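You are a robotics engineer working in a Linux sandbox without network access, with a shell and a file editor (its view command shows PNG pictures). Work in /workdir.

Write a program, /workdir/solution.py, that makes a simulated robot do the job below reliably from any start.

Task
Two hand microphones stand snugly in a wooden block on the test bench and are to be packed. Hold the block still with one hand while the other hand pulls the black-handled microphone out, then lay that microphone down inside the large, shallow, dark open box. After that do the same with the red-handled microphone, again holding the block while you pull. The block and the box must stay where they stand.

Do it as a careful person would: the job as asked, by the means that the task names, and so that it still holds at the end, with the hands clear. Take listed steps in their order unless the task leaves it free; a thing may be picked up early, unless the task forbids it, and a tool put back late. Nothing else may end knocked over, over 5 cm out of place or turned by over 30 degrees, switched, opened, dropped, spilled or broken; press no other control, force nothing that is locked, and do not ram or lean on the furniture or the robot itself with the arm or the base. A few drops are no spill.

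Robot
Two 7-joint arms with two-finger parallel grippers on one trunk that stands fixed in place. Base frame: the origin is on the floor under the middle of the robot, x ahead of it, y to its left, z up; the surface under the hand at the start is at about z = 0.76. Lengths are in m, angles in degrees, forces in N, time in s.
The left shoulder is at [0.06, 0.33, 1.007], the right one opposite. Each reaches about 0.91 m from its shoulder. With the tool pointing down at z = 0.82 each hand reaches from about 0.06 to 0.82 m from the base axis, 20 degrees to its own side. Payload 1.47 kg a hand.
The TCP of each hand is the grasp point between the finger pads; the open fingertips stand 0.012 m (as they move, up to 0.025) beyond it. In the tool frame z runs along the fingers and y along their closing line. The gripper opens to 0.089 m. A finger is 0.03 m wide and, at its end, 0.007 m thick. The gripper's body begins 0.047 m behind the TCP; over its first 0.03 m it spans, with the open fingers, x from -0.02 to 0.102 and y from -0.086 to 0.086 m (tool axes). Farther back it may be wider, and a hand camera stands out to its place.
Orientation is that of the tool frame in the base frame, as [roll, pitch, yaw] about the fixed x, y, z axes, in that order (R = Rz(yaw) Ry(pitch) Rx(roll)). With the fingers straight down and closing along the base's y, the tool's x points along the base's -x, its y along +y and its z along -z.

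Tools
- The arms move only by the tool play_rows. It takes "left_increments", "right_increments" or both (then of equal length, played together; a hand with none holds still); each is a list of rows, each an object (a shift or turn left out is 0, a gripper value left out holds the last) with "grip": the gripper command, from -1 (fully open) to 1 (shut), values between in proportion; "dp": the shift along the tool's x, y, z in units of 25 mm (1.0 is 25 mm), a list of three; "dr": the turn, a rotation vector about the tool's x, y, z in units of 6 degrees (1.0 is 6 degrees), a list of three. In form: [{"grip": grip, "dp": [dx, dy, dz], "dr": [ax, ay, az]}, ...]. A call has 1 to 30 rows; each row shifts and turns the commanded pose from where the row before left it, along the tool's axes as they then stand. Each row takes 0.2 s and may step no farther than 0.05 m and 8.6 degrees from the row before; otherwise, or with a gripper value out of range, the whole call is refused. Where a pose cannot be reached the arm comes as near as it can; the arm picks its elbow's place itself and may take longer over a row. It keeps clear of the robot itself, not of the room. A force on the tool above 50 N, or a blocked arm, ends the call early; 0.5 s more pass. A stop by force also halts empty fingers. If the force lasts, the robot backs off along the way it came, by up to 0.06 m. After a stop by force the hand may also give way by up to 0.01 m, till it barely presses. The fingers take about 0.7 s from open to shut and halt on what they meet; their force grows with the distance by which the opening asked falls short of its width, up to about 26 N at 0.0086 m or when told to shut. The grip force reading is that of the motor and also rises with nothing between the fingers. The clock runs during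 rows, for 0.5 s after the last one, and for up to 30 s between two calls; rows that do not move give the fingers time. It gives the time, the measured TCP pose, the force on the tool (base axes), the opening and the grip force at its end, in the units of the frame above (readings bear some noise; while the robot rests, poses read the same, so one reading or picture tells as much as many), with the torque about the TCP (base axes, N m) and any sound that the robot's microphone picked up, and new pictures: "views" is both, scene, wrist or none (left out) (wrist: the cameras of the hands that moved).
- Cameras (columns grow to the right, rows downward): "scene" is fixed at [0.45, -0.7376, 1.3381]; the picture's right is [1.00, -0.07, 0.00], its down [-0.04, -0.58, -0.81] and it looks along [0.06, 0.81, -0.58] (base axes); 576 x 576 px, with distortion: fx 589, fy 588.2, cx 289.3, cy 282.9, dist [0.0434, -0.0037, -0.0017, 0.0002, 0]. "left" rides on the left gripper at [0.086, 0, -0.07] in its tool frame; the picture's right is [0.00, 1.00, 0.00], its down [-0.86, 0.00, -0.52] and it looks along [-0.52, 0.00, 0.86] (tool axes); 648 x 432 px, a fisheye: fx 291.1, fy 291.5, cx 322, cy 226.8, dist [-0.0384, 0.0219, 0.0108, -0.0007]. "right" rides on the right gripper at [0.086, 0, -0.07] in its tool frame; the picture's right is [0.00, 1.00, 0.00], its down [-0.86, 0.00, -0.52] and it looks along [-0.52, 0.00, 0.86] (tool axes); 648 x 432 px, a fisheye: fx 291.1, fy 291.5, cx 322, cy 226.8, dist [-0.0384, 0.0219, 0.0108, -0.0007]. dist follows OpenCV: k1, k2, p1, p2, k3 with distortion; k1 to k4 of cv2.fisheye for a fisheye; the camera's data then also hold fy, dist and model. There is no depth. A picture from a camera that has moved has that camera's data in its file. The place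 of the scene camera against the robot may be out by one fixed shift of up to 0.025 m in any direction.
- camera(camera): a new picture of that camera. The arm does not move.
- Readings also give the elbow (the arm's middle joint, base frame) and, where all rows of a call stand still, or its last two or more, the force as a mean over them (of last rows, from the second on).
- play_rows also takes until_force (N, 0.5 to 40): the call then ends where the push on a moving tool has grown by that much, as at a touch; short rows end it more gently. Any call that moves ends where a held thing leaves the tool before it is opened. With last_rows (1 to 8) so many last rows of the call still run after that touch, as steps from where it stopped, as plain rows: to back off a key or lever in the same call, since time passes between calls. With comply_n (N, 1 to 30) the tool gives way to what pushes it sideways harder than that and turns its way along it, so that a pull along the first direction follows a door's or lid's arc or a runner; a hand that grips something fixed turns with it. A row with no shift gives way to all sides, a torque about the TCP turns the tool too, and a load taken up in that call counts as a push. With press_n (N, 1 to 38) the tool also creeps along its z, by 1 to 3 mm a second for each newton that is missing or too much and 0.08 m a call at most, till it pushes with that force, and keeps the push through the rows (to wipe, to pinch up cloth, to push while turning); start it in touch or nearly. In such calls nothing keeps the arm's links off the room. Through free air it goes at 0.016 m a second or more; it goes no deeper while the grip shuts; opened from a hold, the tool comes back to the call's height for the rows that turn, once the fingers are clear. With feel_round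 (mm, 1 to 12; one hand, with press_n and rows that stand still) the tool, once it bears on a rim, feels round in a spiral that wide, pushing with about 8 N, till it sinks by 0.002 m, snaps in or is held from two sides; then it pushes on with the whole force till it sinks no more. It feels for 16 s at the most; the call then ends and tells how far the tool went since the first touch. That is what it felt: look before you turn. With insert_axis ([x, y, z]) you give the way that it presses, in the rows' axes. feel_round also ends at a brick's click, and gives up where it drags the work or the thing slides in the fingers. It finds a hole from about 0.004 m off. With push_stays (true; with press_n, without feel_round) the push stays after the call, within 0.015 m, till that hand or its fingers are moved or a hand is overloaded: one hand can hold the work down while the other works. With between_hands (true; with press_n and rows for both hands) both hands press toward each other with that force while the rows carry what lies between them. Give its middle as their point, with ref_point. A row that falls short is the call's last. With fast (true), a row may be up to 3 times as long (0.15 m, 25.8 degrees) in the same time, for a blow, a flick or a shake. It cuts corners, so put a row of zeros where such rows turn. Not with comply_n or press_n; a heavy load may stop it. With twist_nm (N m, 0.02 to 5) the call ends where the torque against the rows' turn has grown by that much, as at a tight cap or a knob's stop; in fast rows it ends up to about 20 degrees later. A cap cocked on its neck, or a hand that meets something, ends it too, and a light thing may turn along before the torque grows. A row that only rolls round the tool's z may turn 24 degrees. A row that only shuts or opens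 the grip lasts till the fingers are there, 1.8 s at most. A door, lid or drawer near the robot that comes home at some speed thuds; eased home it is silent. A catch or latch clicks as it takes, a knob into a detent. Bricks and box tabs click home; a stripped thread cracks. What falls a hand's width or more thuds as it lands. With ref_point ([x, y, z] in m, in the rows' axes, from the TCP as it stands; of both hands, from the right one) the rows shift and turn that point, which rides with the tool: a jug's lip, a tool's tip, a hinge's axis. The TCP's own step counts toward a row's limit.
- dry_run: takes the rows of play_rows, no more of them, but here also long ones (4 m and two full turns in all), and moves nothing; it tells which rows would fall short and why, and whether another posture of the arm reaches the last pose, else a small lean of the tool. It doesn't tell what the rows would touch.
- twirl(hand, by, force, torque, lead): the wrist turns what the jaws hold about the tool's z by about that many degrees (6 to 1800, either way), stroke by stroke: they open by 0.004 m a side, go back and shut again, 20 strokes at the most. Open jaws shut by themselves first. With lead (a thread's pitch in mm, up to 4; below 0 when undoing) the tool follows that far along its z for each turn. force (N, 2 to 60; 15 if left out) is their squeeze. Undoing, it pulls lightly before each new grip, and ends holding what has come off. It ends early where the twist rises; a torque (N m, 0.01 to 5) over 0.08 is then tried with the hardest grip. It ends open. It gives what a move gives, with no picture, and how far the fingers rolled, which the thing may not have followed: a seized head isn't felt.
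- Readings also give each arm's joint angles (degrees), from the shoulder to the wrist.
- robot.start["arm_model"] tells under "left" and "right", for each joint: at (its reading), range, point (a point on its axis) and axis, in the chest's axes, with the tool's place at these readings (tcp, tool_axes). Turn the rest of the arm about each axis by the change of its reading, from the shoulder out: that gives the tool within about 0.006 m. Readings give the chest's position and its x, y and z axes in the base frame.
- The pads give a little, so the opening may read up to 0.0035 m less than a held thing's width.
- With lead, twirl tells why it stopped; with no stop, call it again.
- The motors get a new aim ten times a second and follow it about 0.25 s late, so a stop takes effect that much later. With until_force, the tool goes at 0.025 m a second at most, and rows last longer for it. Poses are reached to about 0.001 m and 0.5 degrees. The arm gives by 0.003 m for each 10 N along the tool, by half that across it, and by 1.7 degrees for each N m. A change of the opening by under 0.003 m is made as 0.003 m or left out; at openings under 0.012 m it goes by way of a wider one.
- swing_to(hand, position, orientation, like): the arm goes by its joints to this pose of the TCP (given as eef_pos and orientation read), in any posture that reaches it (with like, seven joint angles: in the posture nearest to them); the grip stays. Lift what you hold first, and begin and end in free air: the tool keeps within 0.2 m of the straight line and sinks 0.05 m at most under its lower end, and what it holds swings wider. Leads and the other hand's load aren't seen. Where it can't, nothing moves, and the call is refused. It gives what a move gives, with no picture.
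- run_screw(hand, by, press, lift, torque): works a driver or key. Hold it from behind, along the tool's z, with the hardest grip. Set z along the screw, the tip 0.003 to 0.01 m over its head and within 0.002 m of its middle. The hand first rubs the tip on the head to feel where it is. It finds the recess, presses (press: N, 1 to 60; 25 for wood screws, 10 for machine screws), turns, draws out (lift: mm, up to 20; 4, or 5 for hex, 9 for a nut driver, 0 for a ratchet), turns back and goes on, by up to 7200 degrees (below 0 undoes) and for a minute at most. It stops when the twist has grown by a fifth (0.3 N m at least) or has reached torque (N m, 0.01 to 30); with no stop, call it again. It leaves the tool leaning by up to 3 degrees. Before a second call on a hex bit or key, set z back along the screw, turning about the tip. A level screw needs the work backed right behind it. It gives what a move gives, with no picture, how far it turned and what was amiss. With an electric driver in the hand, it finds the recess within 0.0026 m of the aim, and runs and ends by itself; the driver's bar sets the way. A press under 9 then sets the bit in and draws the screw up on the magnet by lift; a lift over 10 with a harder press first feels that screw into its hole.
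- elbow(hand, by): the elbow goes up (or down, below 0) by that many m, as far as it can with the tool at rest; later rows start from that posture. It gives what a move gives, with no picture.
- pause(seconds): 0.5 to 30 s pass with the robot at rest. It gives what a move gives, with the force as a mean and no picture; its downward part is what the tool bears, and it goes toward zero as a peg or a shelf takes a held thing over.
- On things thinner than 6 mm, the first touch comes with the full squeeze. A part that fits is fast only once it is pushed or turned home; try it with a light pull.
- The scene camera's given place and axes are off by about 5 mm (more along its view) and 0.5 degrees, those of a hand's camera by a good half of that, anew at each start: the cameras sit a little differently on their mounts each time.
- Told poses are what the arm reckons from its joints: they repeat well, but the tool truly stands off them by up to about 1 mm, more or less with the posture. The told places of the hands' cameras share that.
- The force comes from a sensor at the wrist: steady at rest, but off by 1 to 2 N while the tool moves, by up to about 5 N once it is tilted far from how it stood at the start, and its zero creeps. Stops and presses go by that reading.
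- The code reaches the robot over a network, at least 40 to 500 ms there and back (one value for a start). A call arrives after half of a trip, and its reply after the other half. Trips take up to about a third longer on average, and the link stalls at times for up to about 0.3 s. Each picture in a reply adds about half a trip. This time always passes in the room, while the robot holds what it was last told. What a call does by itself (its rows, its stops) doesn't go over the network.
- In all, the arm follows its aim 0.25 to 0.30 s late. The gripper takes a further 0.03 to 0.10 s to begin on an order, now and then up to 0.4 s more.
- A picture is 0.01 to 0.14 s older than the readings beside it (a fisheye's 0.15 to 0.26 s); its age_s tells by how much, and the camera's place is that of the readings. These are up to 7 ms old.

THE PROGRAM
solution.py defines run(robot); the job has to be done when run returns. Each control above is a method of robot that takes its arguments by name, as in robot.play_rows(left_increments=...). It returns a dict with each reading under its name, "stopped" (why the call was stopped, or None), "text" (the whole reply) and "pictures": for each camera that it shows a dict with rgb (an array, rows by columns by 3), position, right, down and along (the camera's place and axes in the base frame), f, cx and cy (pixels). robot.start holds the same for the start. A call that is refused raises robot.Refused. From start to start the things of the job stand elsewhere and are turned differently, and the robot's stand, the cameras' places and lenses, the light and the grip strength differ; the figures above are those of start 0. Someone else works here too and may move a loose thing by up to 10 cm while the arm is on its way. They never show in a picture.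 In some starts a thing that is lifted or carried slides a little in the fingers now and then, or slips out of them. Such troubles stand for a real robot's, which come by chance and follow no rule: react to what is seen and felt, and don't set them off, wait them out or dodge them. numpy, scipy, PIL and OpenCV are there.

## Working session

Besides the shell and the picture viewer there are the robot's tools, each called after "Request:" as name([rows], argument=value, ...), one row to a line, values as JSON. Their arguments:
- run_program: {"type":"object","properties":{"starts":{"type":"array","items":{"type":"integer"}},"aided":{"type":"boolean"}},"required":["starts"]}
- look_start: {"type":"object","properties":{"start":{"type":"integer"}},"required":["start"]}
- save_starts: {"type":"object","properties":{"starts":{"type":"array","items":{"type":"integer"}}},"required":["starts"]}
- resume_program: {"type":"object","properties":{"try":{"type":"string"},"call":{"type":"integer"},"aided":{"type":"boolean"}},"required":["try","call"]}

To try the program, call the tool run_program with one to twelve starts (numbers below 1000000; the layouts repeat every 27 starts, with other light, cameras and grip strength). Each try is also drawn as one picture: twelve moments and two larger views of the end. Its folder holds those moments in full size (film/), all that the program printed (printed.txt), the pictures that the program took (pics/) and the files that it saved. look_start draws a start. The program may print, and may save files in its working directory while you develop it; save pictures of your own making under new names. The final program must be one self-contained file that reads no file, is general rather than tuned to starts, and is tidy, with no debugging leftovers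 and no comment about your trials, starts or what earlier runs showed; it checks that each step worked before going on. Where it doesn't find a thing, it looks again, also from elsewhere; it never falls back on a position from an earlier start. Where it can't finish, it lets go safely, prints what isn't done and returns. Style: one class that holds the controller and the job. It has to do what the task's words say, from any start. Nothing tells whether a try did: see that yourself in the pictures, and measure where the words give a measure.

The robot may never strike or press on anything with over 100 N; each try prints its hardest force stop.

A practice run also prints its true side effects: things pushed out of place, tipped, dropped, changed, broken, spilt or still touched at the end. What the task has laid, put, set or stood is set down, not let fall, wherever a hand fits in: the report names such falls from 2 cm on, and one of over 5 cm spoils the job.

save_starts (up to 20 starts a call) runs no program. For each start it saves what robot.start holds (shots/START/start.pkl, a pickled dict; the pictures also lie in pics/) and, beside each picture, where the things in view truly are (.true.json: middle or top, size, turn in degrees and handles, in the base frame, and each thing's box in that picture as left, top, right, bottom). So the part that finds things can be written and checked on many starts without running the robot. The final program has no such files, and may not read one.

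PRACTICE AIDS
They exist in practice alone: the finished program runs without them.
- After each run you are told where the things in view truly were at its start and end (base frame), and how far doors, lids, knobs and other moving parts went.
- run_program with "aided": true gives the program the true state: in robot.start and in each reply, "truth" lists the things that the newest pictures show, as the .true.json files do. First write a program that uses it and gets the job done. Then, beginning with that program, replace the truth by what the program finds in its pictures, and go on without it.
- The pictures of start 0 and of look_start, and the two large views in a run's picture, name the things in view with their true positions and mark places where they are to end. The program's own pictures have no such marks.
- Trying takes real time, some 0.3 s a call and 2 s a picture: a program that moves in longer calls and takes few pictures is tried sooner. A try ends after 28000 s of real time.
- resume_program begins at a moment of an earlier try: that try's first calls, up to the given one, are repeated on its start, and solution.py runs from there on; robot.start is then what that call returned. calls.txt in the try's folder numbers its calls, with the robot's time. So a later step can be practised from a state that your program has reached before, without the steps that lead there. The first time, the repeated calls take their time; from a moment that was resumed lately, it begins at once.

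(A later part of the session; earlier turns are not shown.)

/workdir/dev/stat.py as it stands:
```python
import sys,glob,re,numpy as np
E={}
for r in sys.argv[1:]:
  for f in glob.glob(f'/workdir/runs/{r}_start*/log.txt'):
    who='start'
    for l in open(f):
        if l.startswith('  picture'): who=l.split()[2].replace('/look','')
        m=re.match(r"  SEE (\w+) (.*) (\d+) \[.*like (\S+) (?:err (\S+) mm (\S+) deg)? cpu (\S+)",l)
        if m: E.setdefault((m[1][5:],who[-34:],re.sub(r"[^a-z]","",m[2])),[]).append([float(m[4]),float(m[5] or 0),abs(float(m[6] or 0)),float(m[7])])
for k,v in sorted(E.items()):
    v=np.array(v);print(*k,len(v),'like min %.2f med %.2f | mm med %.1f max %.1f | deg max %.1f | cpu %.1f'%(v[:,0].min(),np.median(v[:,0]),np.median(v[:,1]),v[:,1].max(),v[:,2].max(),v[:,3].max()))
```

Request:
run_program(starts=[133,140,141,143,144,146,147,149,150,152,153,155], aided=true)

```text
start 133: the program ran to its end; ended at 277 s after 163 calls; force stops 0; side effects: none; picture: runs/011_start133/film.png
truly, at the start (base frame, m): microphone block middle [0.856, 0.106, 0.79], turned -75.0 degrees; black hand microphone middle [0.848, 0.135, 0.857], turned -75.0 degrees; flat gift box top [0.421, -0.254, 0.763], turned -41.0 degrees; red hand microphone middle [0.863, 0.077, 0.857], turned -75.0 degrees; flat gift box middle [0.421, -0.254, 0.778], turned -41.0 degrees; sponge middle [0.583, -0.428, 0.776]; blue AA cell middle [0.723, -0.239, 0.767], turned -100.0 degrees; clear adapter pack middle [0.665, -0.346, 0.768], turned -144.0 degrees
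truly, at the end (base frame, m): microphone block middle [0.856, 0.105, 0.79], turned -75.0 degrees; black hand microphone middle [0.448, -0.227, 0.783], turned 75.0 degrees; flat gift box top [0.421, -0.254, 0.763], turned -41.0 degrees; red hand microphone middle [0.394, -0.289, 0.785], turned 52.0 degrees; flat gift box middle [0.421, -0.254, 0.778], turned -41.0 degrees; sponge middle [0.583, -0.428, 0.776]; clear adapter pack middle [0.665, -0.346, 0.768], turned -144.0 degrees; blue AA cell middle [0.723, -0.239, 0.767], turned -100.0 degrees; orange AA cell middle [0.75, -0.304, 0.767], turned -140.0 degrees; spare XLR plug middle [0.73, -0.602, 0.773], turned 39.0 degrees
truly, parts that move: copy button slides from 0 (shut) to 2 (open) mm: -0 at the start, -0 to -0 on the way, -0 at the end; erase button slides from 0 (shut) to 2 (open) mm: -0 at the start, -0 to -0 on the way, -0 at the end; stop button slides from 0 (shut) to 2 (open) mm: -0 at the start, -0 to -0 on the way, -0 at the end; backup drive power switch turns from -12 (shut) to 12 (open) degrees: -12 at the start, -12 to -12 on the way, -12 at the end; record button slides from 0 (shut) to 2 (open) mm: -0 at the start, -0 to -0 on the way, -0 at the end; recorder power switch turns from -12 (shut) to 12 (open) degrees: -12 at the start, -12 to -12 on the way, -12 at the end; cell tester cradle spring contact slides from 0 (shut) to 5 (open) mm: -0 at the start, -0 to -0 on the way, -0 at the end; cell test button slides from 0 (shut) to 2 (open) mm: -0 at the start, -0 to -0 on the way, -0 at the end
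Trouble: stopped in row 3 (left hand): the force on the tool changed by as much as was asked (hand on the other arm); the commanded pose now lies on the row's line, as far along as the tool got.
Trouble: no microphone is in the right hand.
Trouble: the left hand fell short of its goal.
Trouble: the left hand fell short of its goal.
Trouble: the left hand fell short of its goal.
Trouble: the left hand fell short of its goal.
Trouble: the left hand fell short of its goal.
The left hand is not clear: the left hand fell short of its goal.

start 140: the program ran to its end; ended at 116 s after 66 calls; force stops 0; side effects: none; picture: runs/011_start140/film.png
truly, at the start (base frame, m): microphone block middle [0.785, 0.106, 0.79], turned -75.0 degrees; black hand microphone middle [0.777, 0.135, 0.857], turned -75.0 degrees; flat gift box top [0.521, -0.074, 0.763], turned 54.0 degrees; red hand microphone middle [0.793, 0.077, 0.857], turned -75.0 degrees; flat gift box middle [0.521, -0.074, 0.778], turned 54.0 degrees; blue AA cell middle [0.652, -0.239, 0.767], turned -100.0 degrees; green AA cell middle [0.711, -0.194, 0.767], turned -121.0 degrees; clear adapter pack middle [0.594, -0.346, 0.768], turned -144.0 degrees; orange AA cell middle [0.679, -0.304, 0.767], turned -140.0 degrees; white AA cell middle [0.714, -0.255, 0.767], turned -157.0 degrees; sponge middle [0.513, -0.428, 0.776]; cell test button middle [0.782, -0.165, 0.785], slid to -0.0 (shut 0.0, open 0.002); cell tester cradle spring contact middle [0.798, -0.132, 0.79], slid to -0.0 (shut 0.0, open 0.005); cell tester middle [0.806, -0.163, 0.776], turned -125.0 degrees
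truly, at the end (base frame, m): microphone block middle [0.785, 0.106, 0.79], turned -75.0 degrees; black hand microphone middle [0.559, -0.091, 0.783], turned 145.0 degrees; flat gift box top [0.521, -0.074, 0.763], turned 54.0 degrees; red hand microphone middle [0.485, -0.048, 0.783], turned 145.0 degrees; flat gift box middle [0.521, -0.074, 0.778], turned 54.0 degrees; record button middle [0.965, 0.065, 0.805], slid to -0.0 (shut 0.0, open 0.002); recorder power switch middle [0.982, 0.087, 0.806], turned to -12.0 degrees (shut -12.0, open 12.0); stop button middle [0.95, 0.045, 0.805], slid to -0.0 (shut 0.0, open 0.002); erase button middle [0.934, 0.024, 0.805], slid to -0.0 (shut 0.0, open 0.002); blue AA cell middle [0.652, -0.239, 0.767], turned -100.0 degrees; copy button middle [0.851, -0.032, 0.799], slid to -0.0 (shut 0.0, open 0.002); backup drive power switch middle [0.887, -0.026, 0.8], turned to -12.0 degrees (shut -12.0, open 12.0); green AA cell middle [0.711, -0.194, 0.767], turned -121.0 degrees; card backup drive middle [0.863, -0.049, 0.778], turned -146.0 degrees; field recorder middle [0.984, 0.033, 0.781], turned -127.0 degrees; red memory card middle [0.873, -0.064, 0.795], turned -146.0 degrees
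truly, parts that move: cell test button slides from 0 (shut) to 2 (open) mm: -0 at the start, -0 to -0 on the way, -0 at the end; cell tester cradle spring contact slides from 0 (shut) to 5 (open) mm: -0 at the start, -0 to -0 on the way, -0 at the end; copy button slides from 0 (shut) to 2 (open) mm: -0 at the start, -0 to -0 on the way, -0 at the end; backup drive power switch turns from -12 (shut) to 12 (open) degrees: -12 at the start, -12 to -12 on the way, -12 at the end; erase button slides from 0 (shut) to 2 (open) mm: -0 at the start, -0 to -0 on the way, -0 at the end; stop button slides from 0 (shut) to 2 (open) mm: -0 at the start, -0 to -0 on the way, -0 at the end; record button slides from 0 (shut) to 2 (open) mm: -0 at the start, -0 to -0 on the way, -0 at the end; recorder power switch turns from -12 (shut) to 12 (open) degrees: -12 at the start, -12 to -12 on the way, -12 at the end
Both microphones lie in the box.

start 141: the program ran to its end; ended at 109 s after 64 calls; force stops 0; side effects: none; picture: runs/011_start141/film.png
truly, at the start (base frame, m): microphone block middle [0.785, 0.036, 0.79], turned -75.0 degrees; black hand microphone middle [0.777, 0.064, 0.857], turned -75.0 degrees; flat gift box top [0.441, -0.279, 0.763], turned 50.0 degrees; red hand microphone middle [0.793, 0.007, 0.857], turned -75.0 degrees; flat gift box middle [0.441, -0.279, 0.778], turned 50.0 degrees; blue AA cell middle [0.652, -0.31, 0.767], turned -100.0 degrees; green AA cell middle [0.711, -0.265, 0.767], turned -121.0 degrees; clear adapter pack middle [0.594, -0.417, 0.768], turned -144.0 degrees; orange AA cell middle [0.679, -0.375, 0.767], turned -140.0 degrees; white AA cell middle [0.714, -0.325, 0.767], turned -157.0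 degrees; sponge middle [0.513, -0.498, 0.776]; cell test button middle [0.782, -0.236, 0.785], slid to -0.0 (shut 0.0, open 0.002)
truly, at the end (base frame, m): microphone block middle [0.785, 0.035, 0.79], turned -75.0 degrees; black hand microphone middle [0.482, -0.296, 0.783], turned -38.0 degrees; flat gift box top [0.441, -0.279, 0.763], turned 50.0 degrees; red hand microphone middle [0.419, -0.243, 0.783], turned -40.0 degrees; flat gift box middle [0.441, -0.279, 0.778], turned 50.0 degrees; record button middle [0.965, -0.005, 0.805], slid to -0.0 (shut 0.0, open 0.002); recorder power switch middle [0.982, 0.017, 0.806], turned to -12.0 degrees (shut -12.0, open 12.0); blue AA cell middle [0.652, -0.31, 0.767], turned -100.0 degrees; stop button middle [0.95, -0.026, 0.805], slid to -0.0 (shut 0.0, open 0.002); erase button middle [0.934, -0.047, 0.805], slid to -0.0 (shut 0.0, open 0.002); clear adapter pack middle [0.594, -0.417, 0.768], turned -144.0 degrees; copy button middle [0.851, -0.103, 0.799], slid to -0.0 (shut 0.0, open 0.002); backup drive power switch middle [0.887, -0.097, 0.8], turned to -12.0 degrees (shut -12.0, open 12.0); sponge middle [0.513, -0.498, 0.776]; green AA cell middle [0.711, -0.265, 0.767], turned -121.0 degrees; orange AA cell middle [0.679, -0.375, 0.767], turned -140.0 degrees
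truly, parts that move: cell test button slides from 0 (shut) to 2 (open) mm: -0 at the start, -0 to -0 on the way, -0 at the end; copy button slides from 0 (shut) to 2 (open) mm: -0 at the start, -0 to -0 on the way, -0 at the end; backup drive power switch turns from -12 (shut) to 12 (open) degrees: -12 at the start, -12 to -12 on the way, -12 at the end; erase button slides from 0 (shut) to 2 (open) mm: -0 at the start, -0 to -0 on the way, -0 at the end; stop button slides from 0 (shut) to 2 (open) mm: -0 at the start, -0 to -0 on the way, -0 at the end; record button slides from 0 (shut) to 2 (open) mm: -0 at the start, -0 to -0 on the way, -0 at the end; recorder power switch turns from -12 (shut) to 12 (open) degrees: -12 at the start, -12 to -12 on the way, -12 at the end; level meter power button slides from 0 (shut) to 2 (open) mm: -0 at the start, -0 to -0 on the way, -0 at the end
Both microphones lie in the box.

start 143: the program ran to its end; ended at 113 s after 64 calls; force stops 0; side effects: none; picture: runs/011_start143/film.png
truly, at the start (base frame, m): microphone block middle [0.82, 0.071, 0.79], turned -75.0 degrees; black hand microphone middle [0.812, 0.1, 0.857], turned -75.0 degrees; flat gift box top [0.573, -0.112, 0.763], turned -151.0 degrees; red hand microphone middle [0.828, 0.042, 0.857], turned -75.0 degrees; flat gift box middle [0.573, -0.112, 0.778], turned -151.0 degrees
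truly, at the end (base frame, m): microphone block middle [0.821, 0.071, 0.79], turned -75.0 degrees; black hand microphone middle [0.602, -0.146, 0.783], turned -61.0 degrees; flat gift box top [0.573, -0.112, 0.763], turned -151.0 degrees; red hand microphone middle [0.564, -0.068, 0.783], turned -65.0 degrees; flat gift box middle [0.573, -0.112, 0.778], turned -151.0 degrees; record button middle [1.001, 0.03, 0.805], slid to -0.0 (shut 0.0, open 0.002); recorder power switch middle [1.018, 0.052, 0.806], turned to -12.0 degrees (shut -12.0, open 12.0); stop button middle [0.985, 0.009, 0.805], slid to -0.0 (shut 0.0, open 0.002); erase button middle [0.969, -0.012, 0.805], slid to -0.0 (shut 0.0, open 0.002); blue AA cell middle [0.687, -0.274, 0.767], turned -100.0 degrees; copy button middle [0.886, -0.067, 0.799], slid to -0.0 (shut 0.0, open 0.002); green AA cell middle [0.746, -0.23, 0.767], turned -121.0 degrees; backup drive power switch middle [0.922, -0.062, 0.8], turned to -12.0 degrees (shut -12.0, open 12.0); card backup drive middle [0.898, -0.085, 0.778], turned -146.0 degrees; cell test button middle [0.818, -0.201, 0.785], slid to -0.0 (shut 0.0, open 0.002); cell tester cradle spring contact middle [0.833, -0.168, 0.79], slid to -0.0 (shut 0.0, open 0.005)
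truly, parts that move: copy button slides from 0 (shut) to 2 (open) mm: -0 at the start, -0 to -0 on the way, -0 at the end; backup drive power switch turns from -12 (shut) to 12 (open) degrees: -12 at the start, -12 to -12 on the way, -12 at the end; cell tester cradle spring contact slides from 0 (shut) to 5 (open) mm: -0 at the start, -0 to -0 on the way, -0 at the end; erase button slides from 0 (shut) to 2 (open) mm: -0 at the start, -0 to -0 on the way, -0 at the end; stop button slides from 0 (shut) to 2 (open) mm: -0 at the start, -0 to -0 on the way, -0 at the end; cell test button slides from 0 (shut) to 2 (open) mm: -0 at the start, -0 to -0 on the way, -0 at the end; record button slides from 0 (shut) to 2 (open) mm: -0 at the start, -0 to -0 on the way, -0 at the end; recorder power switch turns from -12 (shut) to 12 (open) degrees: -12 at the start, -12 to -12 on the way, -12 at the end
Both microphones lie in the box.

start 144: the program ran to its end; ended at 112 s after 64 calls; force stops 0; side effects: none; picture: runs/011_start144/film.png
truly, at the start (base frame, m): microphone block middle [0.785, 0.106, 0.79], turned -75.0 degrees; black hand microphone middle [0.777, 0.135, 0.857], turned -75.0 degrees; flat gift box top [0.468, -0.164, 0.763], turned -132.0 degrees; red hand microphone middle [0.793, 0.077, 0.857], turned -75.0 degrees; flat gift box middle [0.468, -0.164, 0.778], turned -132.0 degrees; blue AA cell middle [0.652, -0.239, 0.767], turned -100.0 degrees; clear adapter pack middle [0.594, -0.346, 0.768], turned -144.0 degrees; green AA cell middle [0.711, -0.194, 0.767], turned -121.0 degrees; orange AA cell middle [0.679, -0.304, 0.767], turned -140.0 degrees; sponge middle [0.513, -0.428, 0.776]; white AA cell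 middle [0.714, -0.254, 0.767], turned -157.0 degrees; cell test button middle [0.782, -0.165, 0.785], slid to -0.0 (shut 0.0, open 0.002); cell tester cradle spring contact middle [0.798, -0.132, 0.79], slid to -0.0 (shut 0.0, open 0.005); cell tester middle [0.806, -0.162, 0.776], turned -125.0 degrees
truly, at the end (base frame, m): microphone block middle [0.787, 0.105, 0.79], turned -76.0 degrees; black hand microphone middle [0.494, -0.195, 0.783], turned -42.0 degrees; flat gift box top [0.468, -0.164, 0.763], turned -132.0 degrees; red hand microphone middle [0.431, -0.138, 0.783], turned -44.0 degrees; flat gift box middle [0.468, -0.164, 0.778], turned -132.0 degrees; record button middle [0.965, 0.065, 0.805], slid to -0.0 (shut 0.0, open 0.002); recorder power switch middle [0.982, 0.088, 0.806], turned to -12.0 degrees (shut -12.0, open 12.0); stop button middle [0.95, 0.045, 0.805], slid to -0.0 (shut 0.0, open 0.002); blue AA cell middle [0.652, -0.239, 0.767], turned -100.0 degrees; erase button middle [0.934, 0.024, 0.805], slid to -0.0 (shut 0.0, open 0.002); copy button middle [0.851, -0.032, 0.799], slid to -0.0 (shut 0.0, open 0.002); backup drive power switch middle [0.887, -0.026, 0.8], turned to -12.0 degrees (shut -12.0, open 12.0); clear adapter pack middle [0.594, -0.346, 0.768], turned -144.0 degrees; green AA cell middle [0.711, -0.194, 0.767], turned -121.0 degrees; card backup drive middle [0.863, -0.049, 0.778], turned -146.0 degrees; field recorder middle [0.984, 0.034, 0.781], turned -127.0 degrees
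truly, parts that move: cell test button slides from 0 (shut) to 2 (open) mm: -0 at the start, -0 to -0 on the way, -0 at the end; cell tester cradle spring contact slides from 0 (shut) to 5 (open) mm: -0 at the start, -0 to -0 on the way, -0 at the end; copy button slides from 0 (shut) to 2 (open) mm: -0 at the start, -0 to -0 on the way, -0 at the end; backup drive power switch turns from -12 (shut) to 12 (open) degrees: -12 at the start, -12 to -12 on the way, -12 at the end; erase button slides from 0 (shut) to 2 (open) mm: -0 at the start, -0 to -0 on the way, -0 at the end; stop button slides from 0 (shut) to 2 (open) mm: -0 at the start, -0 to -0 on the way, -0 at the end; record button slides from 0 (shut) to 2 (open) mm: -0 at the start, -0 to -0 on the way, -0 at the end; recorder power switch turns from -12 (shut) to 12 (open) degrees: -12 at the start, -12 to -12 on the way, -12 at the end
Both microphones lie in the box.

start 146: the program ran to its end; ended at 120 s after 64 calls; force stops 0; side effects: none; picture: runs/011_start146/film.png
truly, at the start (base frame, m): microphone block middle [0.82, 0.071, 0.79], turned -75.0 degrees; black hand microphone middle [0.812, 0.1, 0.857], turned -75.0 degrees; flat gift box top [0.523, -0.181, 0.763], turned 43.0 degrees; red hand microphone middle [0.828, 0.042, 0.857], turned -75.0 degrees; flat gift box middle [0.523, -0.181, 0.778], turned 43.0 degrees
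truly, at the end (base frame, m): microphone block middle [0.823, 0.07, 0.79], turned -76.0 degrees; black hand microphone middle [0.548, -0.216, 0.783], turned -47.0 degrees; flat gift box top [0.523, -0.181, 0.763], turned 43.0 degrees; red hand microphone middle [0.491, -0.152, 0.783], turned -48.0 degrees; flat gift box middle [0.523, -0.181, 0.778], turned 43.0 degrees; blue AA cell middle [0.687, -0.274, 0.767], turned -100.0 degrees; recorder power switch middle [1.018, 0.052, 0.806], turned to -12.0 degrees (shut -12.0, open 12.0); record button middle [1.001, 0.03, 0.805], slid to -0.0 (shut 0.0, open 0.002); stop button middle [0.985, 0.009, 0.805], slid to -0.0 (shut 0.0, open 0.002); erase button middle [0.969, -0.011, 0.805], slid to -0.0 (shut 0.0, open 0.002); copy button middle [0.886, -0.067, 0.799], slid to -0.0 (shut 0.0, open 0.002); green AA cell middle [0.746, -0.23, 0.767], turned -121.0 degrees; backup drive power switch middle [0.922, -0.061, 0.8], turned to -12.0 degrees (shut -12.0, open 12.0); clear adapter pack middle [0.629, -0.382, 0.768], turned -144.0 degrees; white AA cell middle [0.75, -0.29, 0.767], turned -157.0 degrees; orange AA cell middle [0.714, -0.339, 0.767], turned -140.0 degrees
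truly, parts that move: copy button slides from 0 (shut) to 2 (open) mm: -0 at the start, -0 to -0 on the way, -0 at the end; backup drive power switch turns from -12 (shut) to 12 (open) degrees: -12 at the start, -12 to -12 on the way, -12 at the end; cell tester cradle spring contact slides from 0 (shut) to 5 (open) mm: -0 at the start, -0 to -0 on the way, -0 at the end; erase button slides from 0 (shut) to 2 (open) mm: -0 at the start, -0 to -0 on the way, -0 at the end; cell test button slides from 0 (shut) to 2 (open) mm: -0 at the start, -0 to -0 on the way, -0 at the end; stop button slides from 0 (shut) to 2 (open) mm: -0 at the start, -0 to -0 on the way, -0 at the end; record button slides from 0 (shut) to 2 (open) mm: -0 at the start, -0 to -0 on the way, -0 at the end; recorder power switch turns from -12 (shut) to 12 (open) degrees: -12 at the start, -12 to -12 on the way, -12 at the end
Both microphones lie in the box.

start 147: the program ran to its end; ended at 126 s after 64 calls; force stops 0; side effects: none; picture: runs/011_start147/film.png
truly, at the start (base frame, m): microphone block middle [0.82, 0.071, 0.79], turned -75.0 degrees; black hand microphone middle [0.812, 0.1, 0.857], turned -75.0 degrees; flat gift box top [0.564, -0.105, 0.763], turned 44.0 degrees; red hand microphone middle [0.828, 0.042, 0.857], turned -75.0 degrees; flat gift box middle [0.564, -0.105, 0.778], turned 44.0 degrees; blue AA cell middle [0.687, -0.274, 0.767], turned -100.0 degrees; clear adapter pack middle [0.629, -0.382, 0.768], turned -144.0 degrees; sponge middle [0.548, -0.463, 0.776]; green AA cell middle [0.746, -0.23, 0.767], turned -121.0 degrees; orange AA cell middle [0.714, -0.339, 0.767], turned -140.0 degrees; white AA cell middle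 [0.75, -0.29, 0.767], turned -157.0 degrees
truly, at the end (base frame, m): microphone block middle [0.823, 0.071, 0.79], turned -76.0 degrees; black hand microphone middle [0.585, -0.135, 0.783], turned -46.0 degrees; flat gift box top [0.564, -0.105, 0.763], turned 44.0 degrees; red hand microphone middle [0.526, -0.072, 0.783], turned -46.0 degrees; flat gift box middle [0.564, -0.105, 0.778], turned 44.0 degrees; record button middle [1.001, 0.03, 0.805], slid to -0.0 (shut 0.0, open 0.002); recorder power switch middle [1.018, 0.052, 0.806], turned to -12.0 degrees (shut -12.0, open 12.0); stop button middle [0.985, 0.009, 0.805], slid to -0.0 (shut 0.0, open 0.002); erase button middle [0.969, -0.011, 0.805], slid to -0.0 (shut 0.0, open 0.002); copy button middle [0.886, -0.067, 0.799], slid to -0.0 (shut 0.0, open 0.002); blue AA cell middle [0.687, -0.274, 0.767], turned -100.0 degrees; backup drive power switch middle [0.922, -0.061, 0.8], turned to -12.0 degrees (shut -12.0, open 12.0); green AA cell middle [0.746, -0.23, 0.767], turned -121.0 degrees; card backup drive middle [0.898, -0.085, 0.778], turned -146.0 degrees; cell tester cradle spring contact middle [0.833, -0.167, 0.79], slid to -0.0 (shut 0.0, open 0.005); field recorder middle [1.02, -0.002, 0.781], turned -127.0 degrees
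truly, parts that move: copy button slides from 0 (shut) to 2 (open) mm: -0 at the start, -0 to -0 on the way, -0 at the end; backup drive power switch turns from -12 (shut) to 12 (open) degrees: -12 at the start, -12 to -12 on the way, -12 at the end; cell tester cradle spring contact slides from 0 (shut) to 5 (open) mm: -0 at the start, -0 to -0 on the way, -0 at the end; erase button slides from 0 (shut) to 2 (open) mm: -0 at the start, -0 to -0 on the way, -0 at the end; stop button slides from 0 (shut) to 2 (open) mm: -0 at the start, -0 to -0 on the way, -0 at the end; cell test button slides from 0 (shut) to 2 (open) mm: -0 at the start, -0 to -0 on the way, -0 at the end; record button slides from 0 (shut) to 2 (open) mm: -0 at the start, -0 to -0 on the way, -0 at the end; recorder power switch turns from -12 (shut) to 12 (open) degrees: -12 at the start, -12 to -12 on the way, -12 at the end
Both microphones lie in the box.

start 149: the program ran to its end; ended at 110 s after 64 calls; force stops 0; side effects: none; picture: runs/011_start149/film.png
truly, at the start (base frame, m): microphone block middle [0.785, 0.036, 0.79], turned -75.0 degrees; black hand microphone middle [0.777, 0.064, 0.857], turned -75.0 degrees; flat gift box top [0.482, -0.182, 0.763], turned 38.0 degrees; red hand microphone middle [0.793, 0.007, 0.857], turned -75.0 degrees; flat gift box middle [0.482, -0.182, 0.778], turned 38.0 degrees; blue AA cell middle [0.652, -0.31, 0.767], turned -100.0 degrees; clear adapter pack middle [0.594, -0.417, 0.768], turned -144.0 degrees; green AA cell middle [0.711, -0.265, 0.767], turned -121.0 degrees; orange AA cell middle [0.679, -0.375, 0.767], turned -140.0 degrees; sponge middle [0.513, -0.498, 0.776]; white AA cell middle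 [0.714, -0.325, 0.767], turned -157.0 degrees; cell test button middle [0.782, -0.236, 0.785], slid to -0.0 (shut 0.0, open 0.002)
truly, at the end (base frame, m): microphone block middle [0.786, 0.035, 0.79], turned -76.0 degrees; black hand microphone middle [0.502, -0.217, 0.783], turned -52.0 degrees; flat gift box top [0.482, -0.182, 0.763], turned 38.0 degrees; red hand microphone middle [0.451, -0.149, 0.783], turned -53.0 degrees; flat gift box middle [0.482, -0.182, 0.778], turned 38.0 degrees; record button middle [0.965, -0.005, 0.805], slid to -0.0 (shut 0.0, open 0.002); recorder power switch middle [0.982, 0.017, 0.806], turned to -12.0 degrees (shut -12.0, open 12.0); stop button middle [0.95, -0.026, 0.805], slid to -0.0 (shut 0.0, open 0.002); erase button middle [0.934, -0.047, 0.805], slid to -0.0 (shut 0.0, open 0.002); blue AA cell middle [0.652, -0.31, 0.767], turned -100.0 degrees; copy button middle [0.851, -0.103, 0.799], slid to -0.0 (shut 0.0, open 0.002); backup drive power switch middle [0.887, -0.097, 0.8], turned to -12.0 degrees (shut -12.0, open 12.0); green AA cell middle [0.711, -0.265, 0.767], turned -121.0 degrees; card backup drive middle [0.863, -0.12, 0.778], turned -146.0 degrees; field recorder middle [0.984, -0.037, 0.781], turned -127.0 degrees; red memory card middle [0.873, -0.135, 0.795], turned -146.0 degrees
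truly, parts that move: cell test button slides from 0 (shut) to 2 (open) mm: -0 at the start, -0 to -0 on the way, -0 at the end; copy button slides from 0 (shut) to 2 (open) mm: -0 at the start, -0 to -0 on the way, -0 at the end; backup drive power switch turns from -12 (shut) to 12 (open) degrees: -12 at the start, -12 to -12 on the way, -12 at the end; erase button slides from 0 (shut) to 2 (open) mm: -0 at the start, -0 to -0 on the way, -0 at the end; stop button slides from 0 (shut) to 2 (open) mm: -0 at the start, -0 to -0 on the way, -0 at the end; record button slides from 0 (shut) to 2 (open) mm: -0 at the start, -0 to -0 on the way, -0 at the end; recorder power switch turns from -12 (shut) to 12 (open) degrees: -12 at the start, -12 to -12 on the way, -12 at the end; level meter power button slides from 0 (shut) to 2 (open) mm: -0 at the start, -0 to -0 on the way, -0 at the end
Both microphones lie in the box.

start 150: the program ran to its end; ended at 114 s after 64 calls; force stops 0; side effects: none; picture: runs/011_start150/film.png
truly, at the start (base frame, m): microphone block middle [0.82, 0.071, 0.79], turned -75.0 degrees; black hand microphone middle [0.812, 0.1, 0.857], turned -75.0 degrees; flat gift box top [0.586, -0.085, 0.763], turned -119.0 degrees; red hand microphone middle [0.828, 0.042, 0.857], turned -75.0 degrees; flat gift box middle [0.586, -0.085, 0.778], turned -119.0 degrees; blue AA cell middle [0.687, -0.274, 0.767], turned -100.0 degrees; clear adapter pack middle [0.629, -0.382, 0.768], turned -144.0 degrees; sponge middle [0.548, -0.463, 0.776]; green AA cell middle [0.746, -0.23, 0.767], turned -121.0 degrees; orange AA cell middle [0.714, -0.339, 0.767], turned -140.0 degrees; white AA cell middle [0.75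, -0.29, 0.767], turned -157.0 degrees
truly, at the end (base frame, m): microphone block middle [0.821, 0.07, 0.79], turned -75.0 degrees; black hand microphone middle [0.616, -0.114, 0.783], turned -29.0 degrees; flat gift box top [0.586, -0.085, 0.763], turned -119.0 degrees; red hand microphone middle [0.543, -0.074, 0.783], turned -28.0 degrees; flat gift box middle [0.586, -0.085, 0.778], turned -119.0 degrees; record button middle [1.001, 0.03, 0.805], slid to -0.0 (shut 0.0, open 0.002); recorder power switch middle [1.018, 0.052, 0.806], turned to -12.0 degrees (shut -12.0, open 12.0); stop button middle [0.985, 0.009, 0.805], slid to -0.0 (shut 0.0, open 0.002); erase button middle [0.969, -0.011, 0.805], slid to -0.0 (shut 0.0, open 0.002); blue AA cell middle [0.687, -0.274, 0.767], turned -100.0 degrees; copy button middle [0.886, -0.067, 0.799], slid to -0.0 (shut 0.0, open 0.002); green AA cell middle [0.746, -0.23, 0.767], turned -121.0 degrees; backup drive power switch middle [0.922, -0.061, 0.8], turned to -12.0 degrees (shut -12.0, open 12.0); cell tester cradle spring contact middle [0.833, -0.167, 0.79], slid to -0.0 (shut 0.0, open 0.005); cell test button middle [0.818, -0.201, 0.785], slid to -0.0 (shut 0.0, open 0.002); card backup drive middle [0.898, -0.085, 0.778], turned -146.0 degrees
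truly, parts that move: copy button slides from 0 (shut) to 2 (open) mm: -0 at the start, -0 to -0 on the way, -0 at the end; backup drive power switch turns from -12 (shut) to 12 (open) degrees: -12 at the start, -12 to -12 on the way, -12 at the end; cell tester cradle spring contact slides from 0 (shut) to 5 (open) mm: -0 at the start, -0 to -0 on the way, -0 at the end; erase button slides from 0 (shut) to 2 (open) mm: -0 at the start, -0 to -0 on the way, -0 at the end; cell test button slides from 0 (shut) to 2 (open) mm: -0 at the start, -0 to -0 on the way, -0 at the end; stop button slides from 0 (shut) to 2 (open) mm: -0 at the start, -0 to -0 on the way, -0 at the end; record button slides from 0 (shut) to 2 (open) mm: -0 at the start, -0 to -0 on the way, -0 at the end; recorder power switch turns from -12 (shut) to 12 (open) degrees: -12 at the start, -12 to -12 on the way, -12 at the end
Both microphones lie in the box.

start 152: the program ran to its end; ended at 119 s after 64 calls; force stops 0; side effects: none; picture: runs/011_start152/film.png
truly, at the start (base frame, m): microphone block middle [0.82, 0.071, 0.79], turned -75.0 degrees; black hand microphone middle [0.812, 0.1, 0.857], turned -75.0 degrees; flat gift box top [0.403, -0.31, 0.763], turned -143.0 degrees; red hand microphone middle [0.828, 0.042, 0.857], turned -75.0 degrees; flat gift box middle [0.403, -0.31, 0.778], turned -143.0 degrees; sponge middle [0.548, -0.463, 0.776]; clear adapter pack middle [0.629, -0.382, 0.768], turned -144.0 degrees; blue AA cell middle [0.687, -0.274, 0.767], turned -100.0 degrees
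truly, at the end (base frame, m): microphone block middle [0.823, 0.07, 0.79], turned -76.0 degrees; black hand microphone middle [0.412, -0.353, 0.783], turned -53.0 degrees; flat gift box top [0.403, -0.31, 0.763], turned -143.0 degrees; red hand microphone middle [0.371, -0.277, 0.783], turned -53.0 degrees; flat gift box middle [0.403, -0.31, 0.778], turned -143.0 degrees; record button middle [1.001, 0.03, 0.805], slid to -0.0 (shut 0.0, open 0.002); recorder power switch middle [1.018, 0.052, 0.806], turned to -12.0 degrees (shut -12.0, open 12.0); stop button middle [0.985, 0.009, 0.805], slid to -0.0 (shut 0.0, open 0.002); erase button middle [0.969, -0.011, 0.805], slid to -0.0 (shut 0.0, open 0.002); sponge middle [0.548, -0.463, 0.776]; copy button middle [0.886, -0.067, 0.799], slid to -0.0 (shut 0.0, open 0.002); backup drive power switch middle [0.922, -0.061, 0.8], turned to -12.0 degrees (shut -12.0, open 12.0); clear adapter pack middle [0.629, -0.382, 0.768], turned -144.0 degrees; card backup drive middle [0.898, -0.085, 0.778], turned -146.0 degrees; field recorder middle [1.02, -0.002, 0.781], turned -127.0 degrees; red memory card middle [0.908, -0.1, 0.795], turned -146.0 degrees
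truly, parts that move: copy button slides from 0 (shut) to 2 (open) mm: -0 at the start, -0 to -0 on the way, -0 at the end; backup drive power switch turns from -12 (shut) to 12 (open) degrees: -12 at the start, -12 to -12 on the way, -12 at the end; cell tester cradle spring contact slides from 0 (shut) to 5 (open) mm: -0 at the start, -0 to -0 on the way, -0 at the end; erase button slides from 0 (shut) to 2 (open) mm: -0 at the start, -0 to -0 on the way, -0 at the end; stop button slides from 0 (shut) to 2 (open) mm: -0 at the start, -0 to -0 on the way, -0 at the end; cell test button slides from 0 (shut) to 2 (open) mm: -0 at the start, -0 to -0 on the way, -0 at the end; record button slides from 0 (shut) to 2 (open) mm: -0 at the start, -0 to -0 on the way, -0 at the end; recorder power switch turns from -12 (shut) to 12 (open) degrees: -12 at the start, -12 to -12 on the way, -12 at the end
Both microphones lie in the box.

start 153: the program ran to its end; ended at 110 s after 64 calls; force stops 0; side effects: none; picture: runs/011_start153/film.png
truly, at the start (base frame, m): microphone block middle [0.785, 0.106, 0.79], turned -75.0 degrees; black hand microphone middle [0.777, 0.135, 0.857], turned -75.0 degrees; flat gift box top [0.425, -0.18, 0.763], turned 28.0 degrees; red hand microphone middle [0.793, 0.077, 0.857], turned -75.0 degrees; flat gift box middle [0.425, -0.18, 0.778], turned 28.0 degrees; blue AA cell middle [0.652, -0.239, 0.767], turned -100.0 degrees; clear adapter pack middle [0.594, -0.346, 0.768], turned -144.0 degrees; green AA cell middle [0.711, -0.194, 0.767], turned -121.0 degrees; orange AA cell middle [0.679, -0.304, 0.767], turned -140.0 degrees; sponge middle [0.513, -0.428, 0.776]; white AA cell middle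 [0.714, -0.255, 0.767], turned -157.0 degrees; cell test button middle [0.782, -0.165, 0.785], slid to -0.0 (shut 0.0, open 0.002); cell tester cradle spring contact middle [0.798, -0.132, 0.79], slid to -0.0 (shut 0.0, open 0.005); cell tester middle [0.806, -0.163, 0.776], turned -125.0 degrees
truly, at the end (base frame, m): microphone block middle [0.788, 0.105, 0.79], turned -76.0 degrees; black hand microphone middle [0.435, -0.219, 0.783], turned -63.0 degrees; flat gift box top [0.425, -0.18, 0.763], turned 28.0 degrees; red hand microphone middle [0.398, -0.145, 0.783], turned -63.0 degrees; flat gift box middle [0.425, -0.18, 0.778], turned 28.0 degrees; record button middle [0.965, 0.065, 0.805], slid to -0.0 (shut 0.0, open 0.002); recorder power switch middle [0.982, 0.087, 0.806], turned to -12.0 degrees (shut -12.0, open 12.0); stop button middle [0.95, 0.045, 0.805], slid to -0.0 (shut 0.0, open 0.002); erase button middle [0.934, 0.024, 0.805], slid to -0.0 (shut 0.0, open 0.002); copy button middle [0.851, -0.032, 0.799], slid to -0.0 (shut 0.0, open 0.002); backup drive power switch middle [0.887, -0.026, 0.8], turned to -12.0 degrees (shut -12.0, open 12.0); blue AA cell middle [0.652, -0.239, 0.767], turned -100.0 degrees; clear adapter pack middle [0.594, -0.346, 0.768], turned -144.0 degrees; card backup drive middle [0.863, -0.049, 0.778], turned -146.0 degrees; field recorder middle [0.984, 0.033, 0.781], turned -127.0 degrees; red memory card middle [0.873, -0.064, 0.795], turned -146.0 degrees
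truly, parts that move: cell test button slides from 0 (shut) to 2 (open) mm: -0 at the start, -0 to -0 on the way, -0 at the end; cell tester cradle spring contact slides from 0 (shut) to 5 (open) mm: -0 at the start, -0 to -0 on the way, -0 at the end; copy button slides from 0 (shut) to 2 (open) mm: -0 at the start, -0 to -0 on the way, -0 at the end; backup drive power switch turns from -12 (shut) to 12 (open) degrees: -12 at the start, -12 to -12 on the way, -12 at the end; erase button slides from 0 (shut) to 2 (open) mm: -0 at the start, -0 to -0 on the way, -0 at the end; stop button slides from 0 (shut) to 2 (open) mm: -0 at the start, -0 to -0 on the way, -0 at the end; record button slides from 0 (shut) to 2 (open) mm: -0 at the start, -0 to -0 on the way, -0 at the end; recorder power switch turns from -12 (shut) to 12 (open) degrees: -12 at the start, -12 to -12 on the way, -12 at the end
Both microphones lie in the box.

start 155: the program ran to its end; ended at 124 s after 66 calls; force stops 0; side effects: none; picture: runs/011_start155/film.png
truly, at the start (base frame, m): microphone block middle [0.785, 0.106, 0.79], turned -75.0 degrees; black hand microphone middle [0.777, 0.135, 0.857], turned -75.0 degrees; flat gift box top [0.364, -0.279, 0.763], turned 41.0 degrees; red hand microphone middle [0.793, 0.077, 0.857], turned -75.0 degrees; flat gift box middle [0.364, -0.279, 0.778], turned 41.0 degrees; clear adapter pack middle [0.594, -0.346, 0.768], turned -144.0 degrees; blue AA cell middle [0.652, -0.239, 0.767], turned -100.0 degrees; sponge middle [0.513, -0.428, 0.776]; orange AA cell middle [0.679, -0.304, 0.767], turned -140.0 degrees; green AA cell middle [0.711, -0.194, 0.767], turned -121.0 degrees; white AA cell middle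 [0.714, -0.254, 0.767], turned -157.0 degrees; cell test button middle [0.782, -0.165, 0.785], slid to -0.0 (shut 0.0, open 0.002)
truly, at the end (base frame, m): microphone block middle [0.785, 0.106, 0.79], turned -75.0 degrees; black hand microphone middle [0.388, -0.311, 0.783], turned 131.0 degrees; flat gift box top [0.364, -0.279, 0.763], turned 41.0 degrees; red hand microphone middle [0.331, -0.249, 0.783], turned -49.0 degrees; flat gift box middle [0.364, -0.279, 0.778], turned 41.0 degrees; record button middle [0.965, 0.065, 0.805], slid to -0.0 (shut 0.0, open 0.002); recorder power switch middle [0.982, 0.088, 0.806], turned to -12.0 degrees (shut -12.0, open 12.0); stop button middle [0.95, 0.045, 0.805], slid to -0.0 (shut 0.0, open 0.002); erase button middle [0.934, 0.024, 0.805], slid to -0.0 (shut 0.0, open 0.002); sponge middle [0.513, -0.428, 0.776]; copy button middle [0.851, -0.032, 0.799], slid to -0.0 (shut 0.0, open 0.002); backup drive power switch middle [0.887, -0.026, 0.8], turned to -12.0 degrees (shut -12.0, open 12.0); clear adapter pack middle [0.594, -0.346, 0.768], turned -144.0 degrees; card backup drive middle [0.863, -0.049, 0.778], turned -146.0 degrees; field recorder middle [0.984, 0.034, 0.781], turned -127.0 degrees; red memory card middle [0.873, -0.064, 0.795], turned -146.0 degrees
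truly, parts that move: cell test button slides from 0 (shut) to 2 (open) mm: -0 at the start, -0 to -0 on the way, -0 at the end; copy button slides from 0 (shut) to 2 (open) mm: -0 at the start, -0 to -0 on the way, -0 at the end; backup drive power switch turns from -12 (shut) to 12 (open) degrees: -12 at the start, -12 to -12 on the way, -12 at the end; erase button slides from 0 (shut) to 2 (open) mm: -0 at the start, -0 to -0 on the way, -0 at the end; stop button slides from 0 (shut) to 2 (open) mm: -0 at the start, -0 to -0 on the way, -0 at the end; record button slides from 0 (shut) to 2 (open) mm: -0 at the start, -0 to -0 on the way, -0 at the end; recorder power switch turns from -12 (shut) to 12 (open) degrees: -12 at the start, -12 to -12 on the way, -12 at the end; level meter power button slides from 0 (shut) to 2 (open) mm: -0 at the start, -0 to -0 on the way, -0 at the end
Both microphones lie in the box.
```

```bash
cd /workdir; grep '!!' runs/011_start*/log.txt | cut -c10-170; python3 dev/stat.py 011
```

```text
start133/log.txt:!!PRINT Trouble: stopped in row 3 (left hand): the force on the tool changed by as much as was asked (hand on the other arm); the commanded pose
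start133/log.txt:!!RECOVER
start133/log.txt:!!PRINT Trouble: no microphone is in the right hand.
start133/log.txt:!!RECOVER
start133/log.txt:!!PRINT Trouble: the left hand fell short of its goal.
start133/log.txt:!!RECOVER
start133/log.txt:!!PRINT Trouble: the left hand fell short of its goal.
start133/log.txt:!!RECOVER
start133/log.txt:!!PRINT Trouble: the left hand fell short of its goal.
start133/log.txt:!!RECOVER
start133/log.txt:!!PRINT Trouble: the left hand fell short of its goal.
start133/log.txt:!!RECOVER
start133/log.txt:!!PRINT Trouble: the left hand fell short of its goal.
start133/log.txt:!!PRINT The left hand is not clear: the left hand fell short of its goal.
start155/log.txt:!!REFUSED swing_to it found no way there; nothing moved
block pull/check_block blackred 24 like min 0.66 med 0.79 | mm med 1.5 max 3.0 | deg max 2.2 | cpu 0.8
block pull/check_block red 26 like min 0.60 med 0.86 | mm med 1.2 max 3.6 | deg max 1.0 | cpu 0.5
block pull/hold_block/check_block blackred 12 like min 0.79 med 0.83 | mm med 1.8 max 2.9 | deg max 1.3 | cpu 0.8
block pull/hold_block/check_block red 13 like min 0.76 med 0.90 | mm med 1.1 max 2.3 | deg max 1.6 | cpu 0.4
block recover/recover_around blackred 1 like min 0.00 med 0.00 | mm med 1.7 max 1.7 | deg max 0.6 | cpu 1.3
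block recover/recover_around red 2 like min 0.75 med 0.78 | mm med 1.1 max 1.3 | deg max 1.6 | cpu 0.9
block start blackred 12 like min 0.50 med 0.60 | mm med 6.5 max 21.6 | deg max 2.6 | cpu 0.4
box lay/check_box  25 like min 0.33 med 0.74 | mm med 5.7 max 19.0 | deg max 3.3 | cpu 0.6
box recover/recover_around  2 like min 0.92 med 0.93 | mm med 3.8 max 5.8 | deg max 2.3 | cpu 0.7
box start  12 like min 0.77 med 0.99 | mm med 6.0 max 16.3 | deg max 2.2 | cpu 1.0
lying lay black 25 like min 0.77 med 0.90 | mm med 2.3 max 8.5 | deg max 33.4 | cpu 0.1
lying lay red 12 like min 0.97 med 1.00 | mm med 1.7 max 2.3 | deg max 2.6 | cpu 0.1
lying pick_up black 4 like min 0.51 med 0.80 | mm med 20.1 max 109.0 | deg max 33.3 | cpu 0.1
lying recover/recover_around black 2 like min 0.60 med 0.66 | mm med 69.8 max 136.1 | deg max 24.9 | cpu 0.4
```

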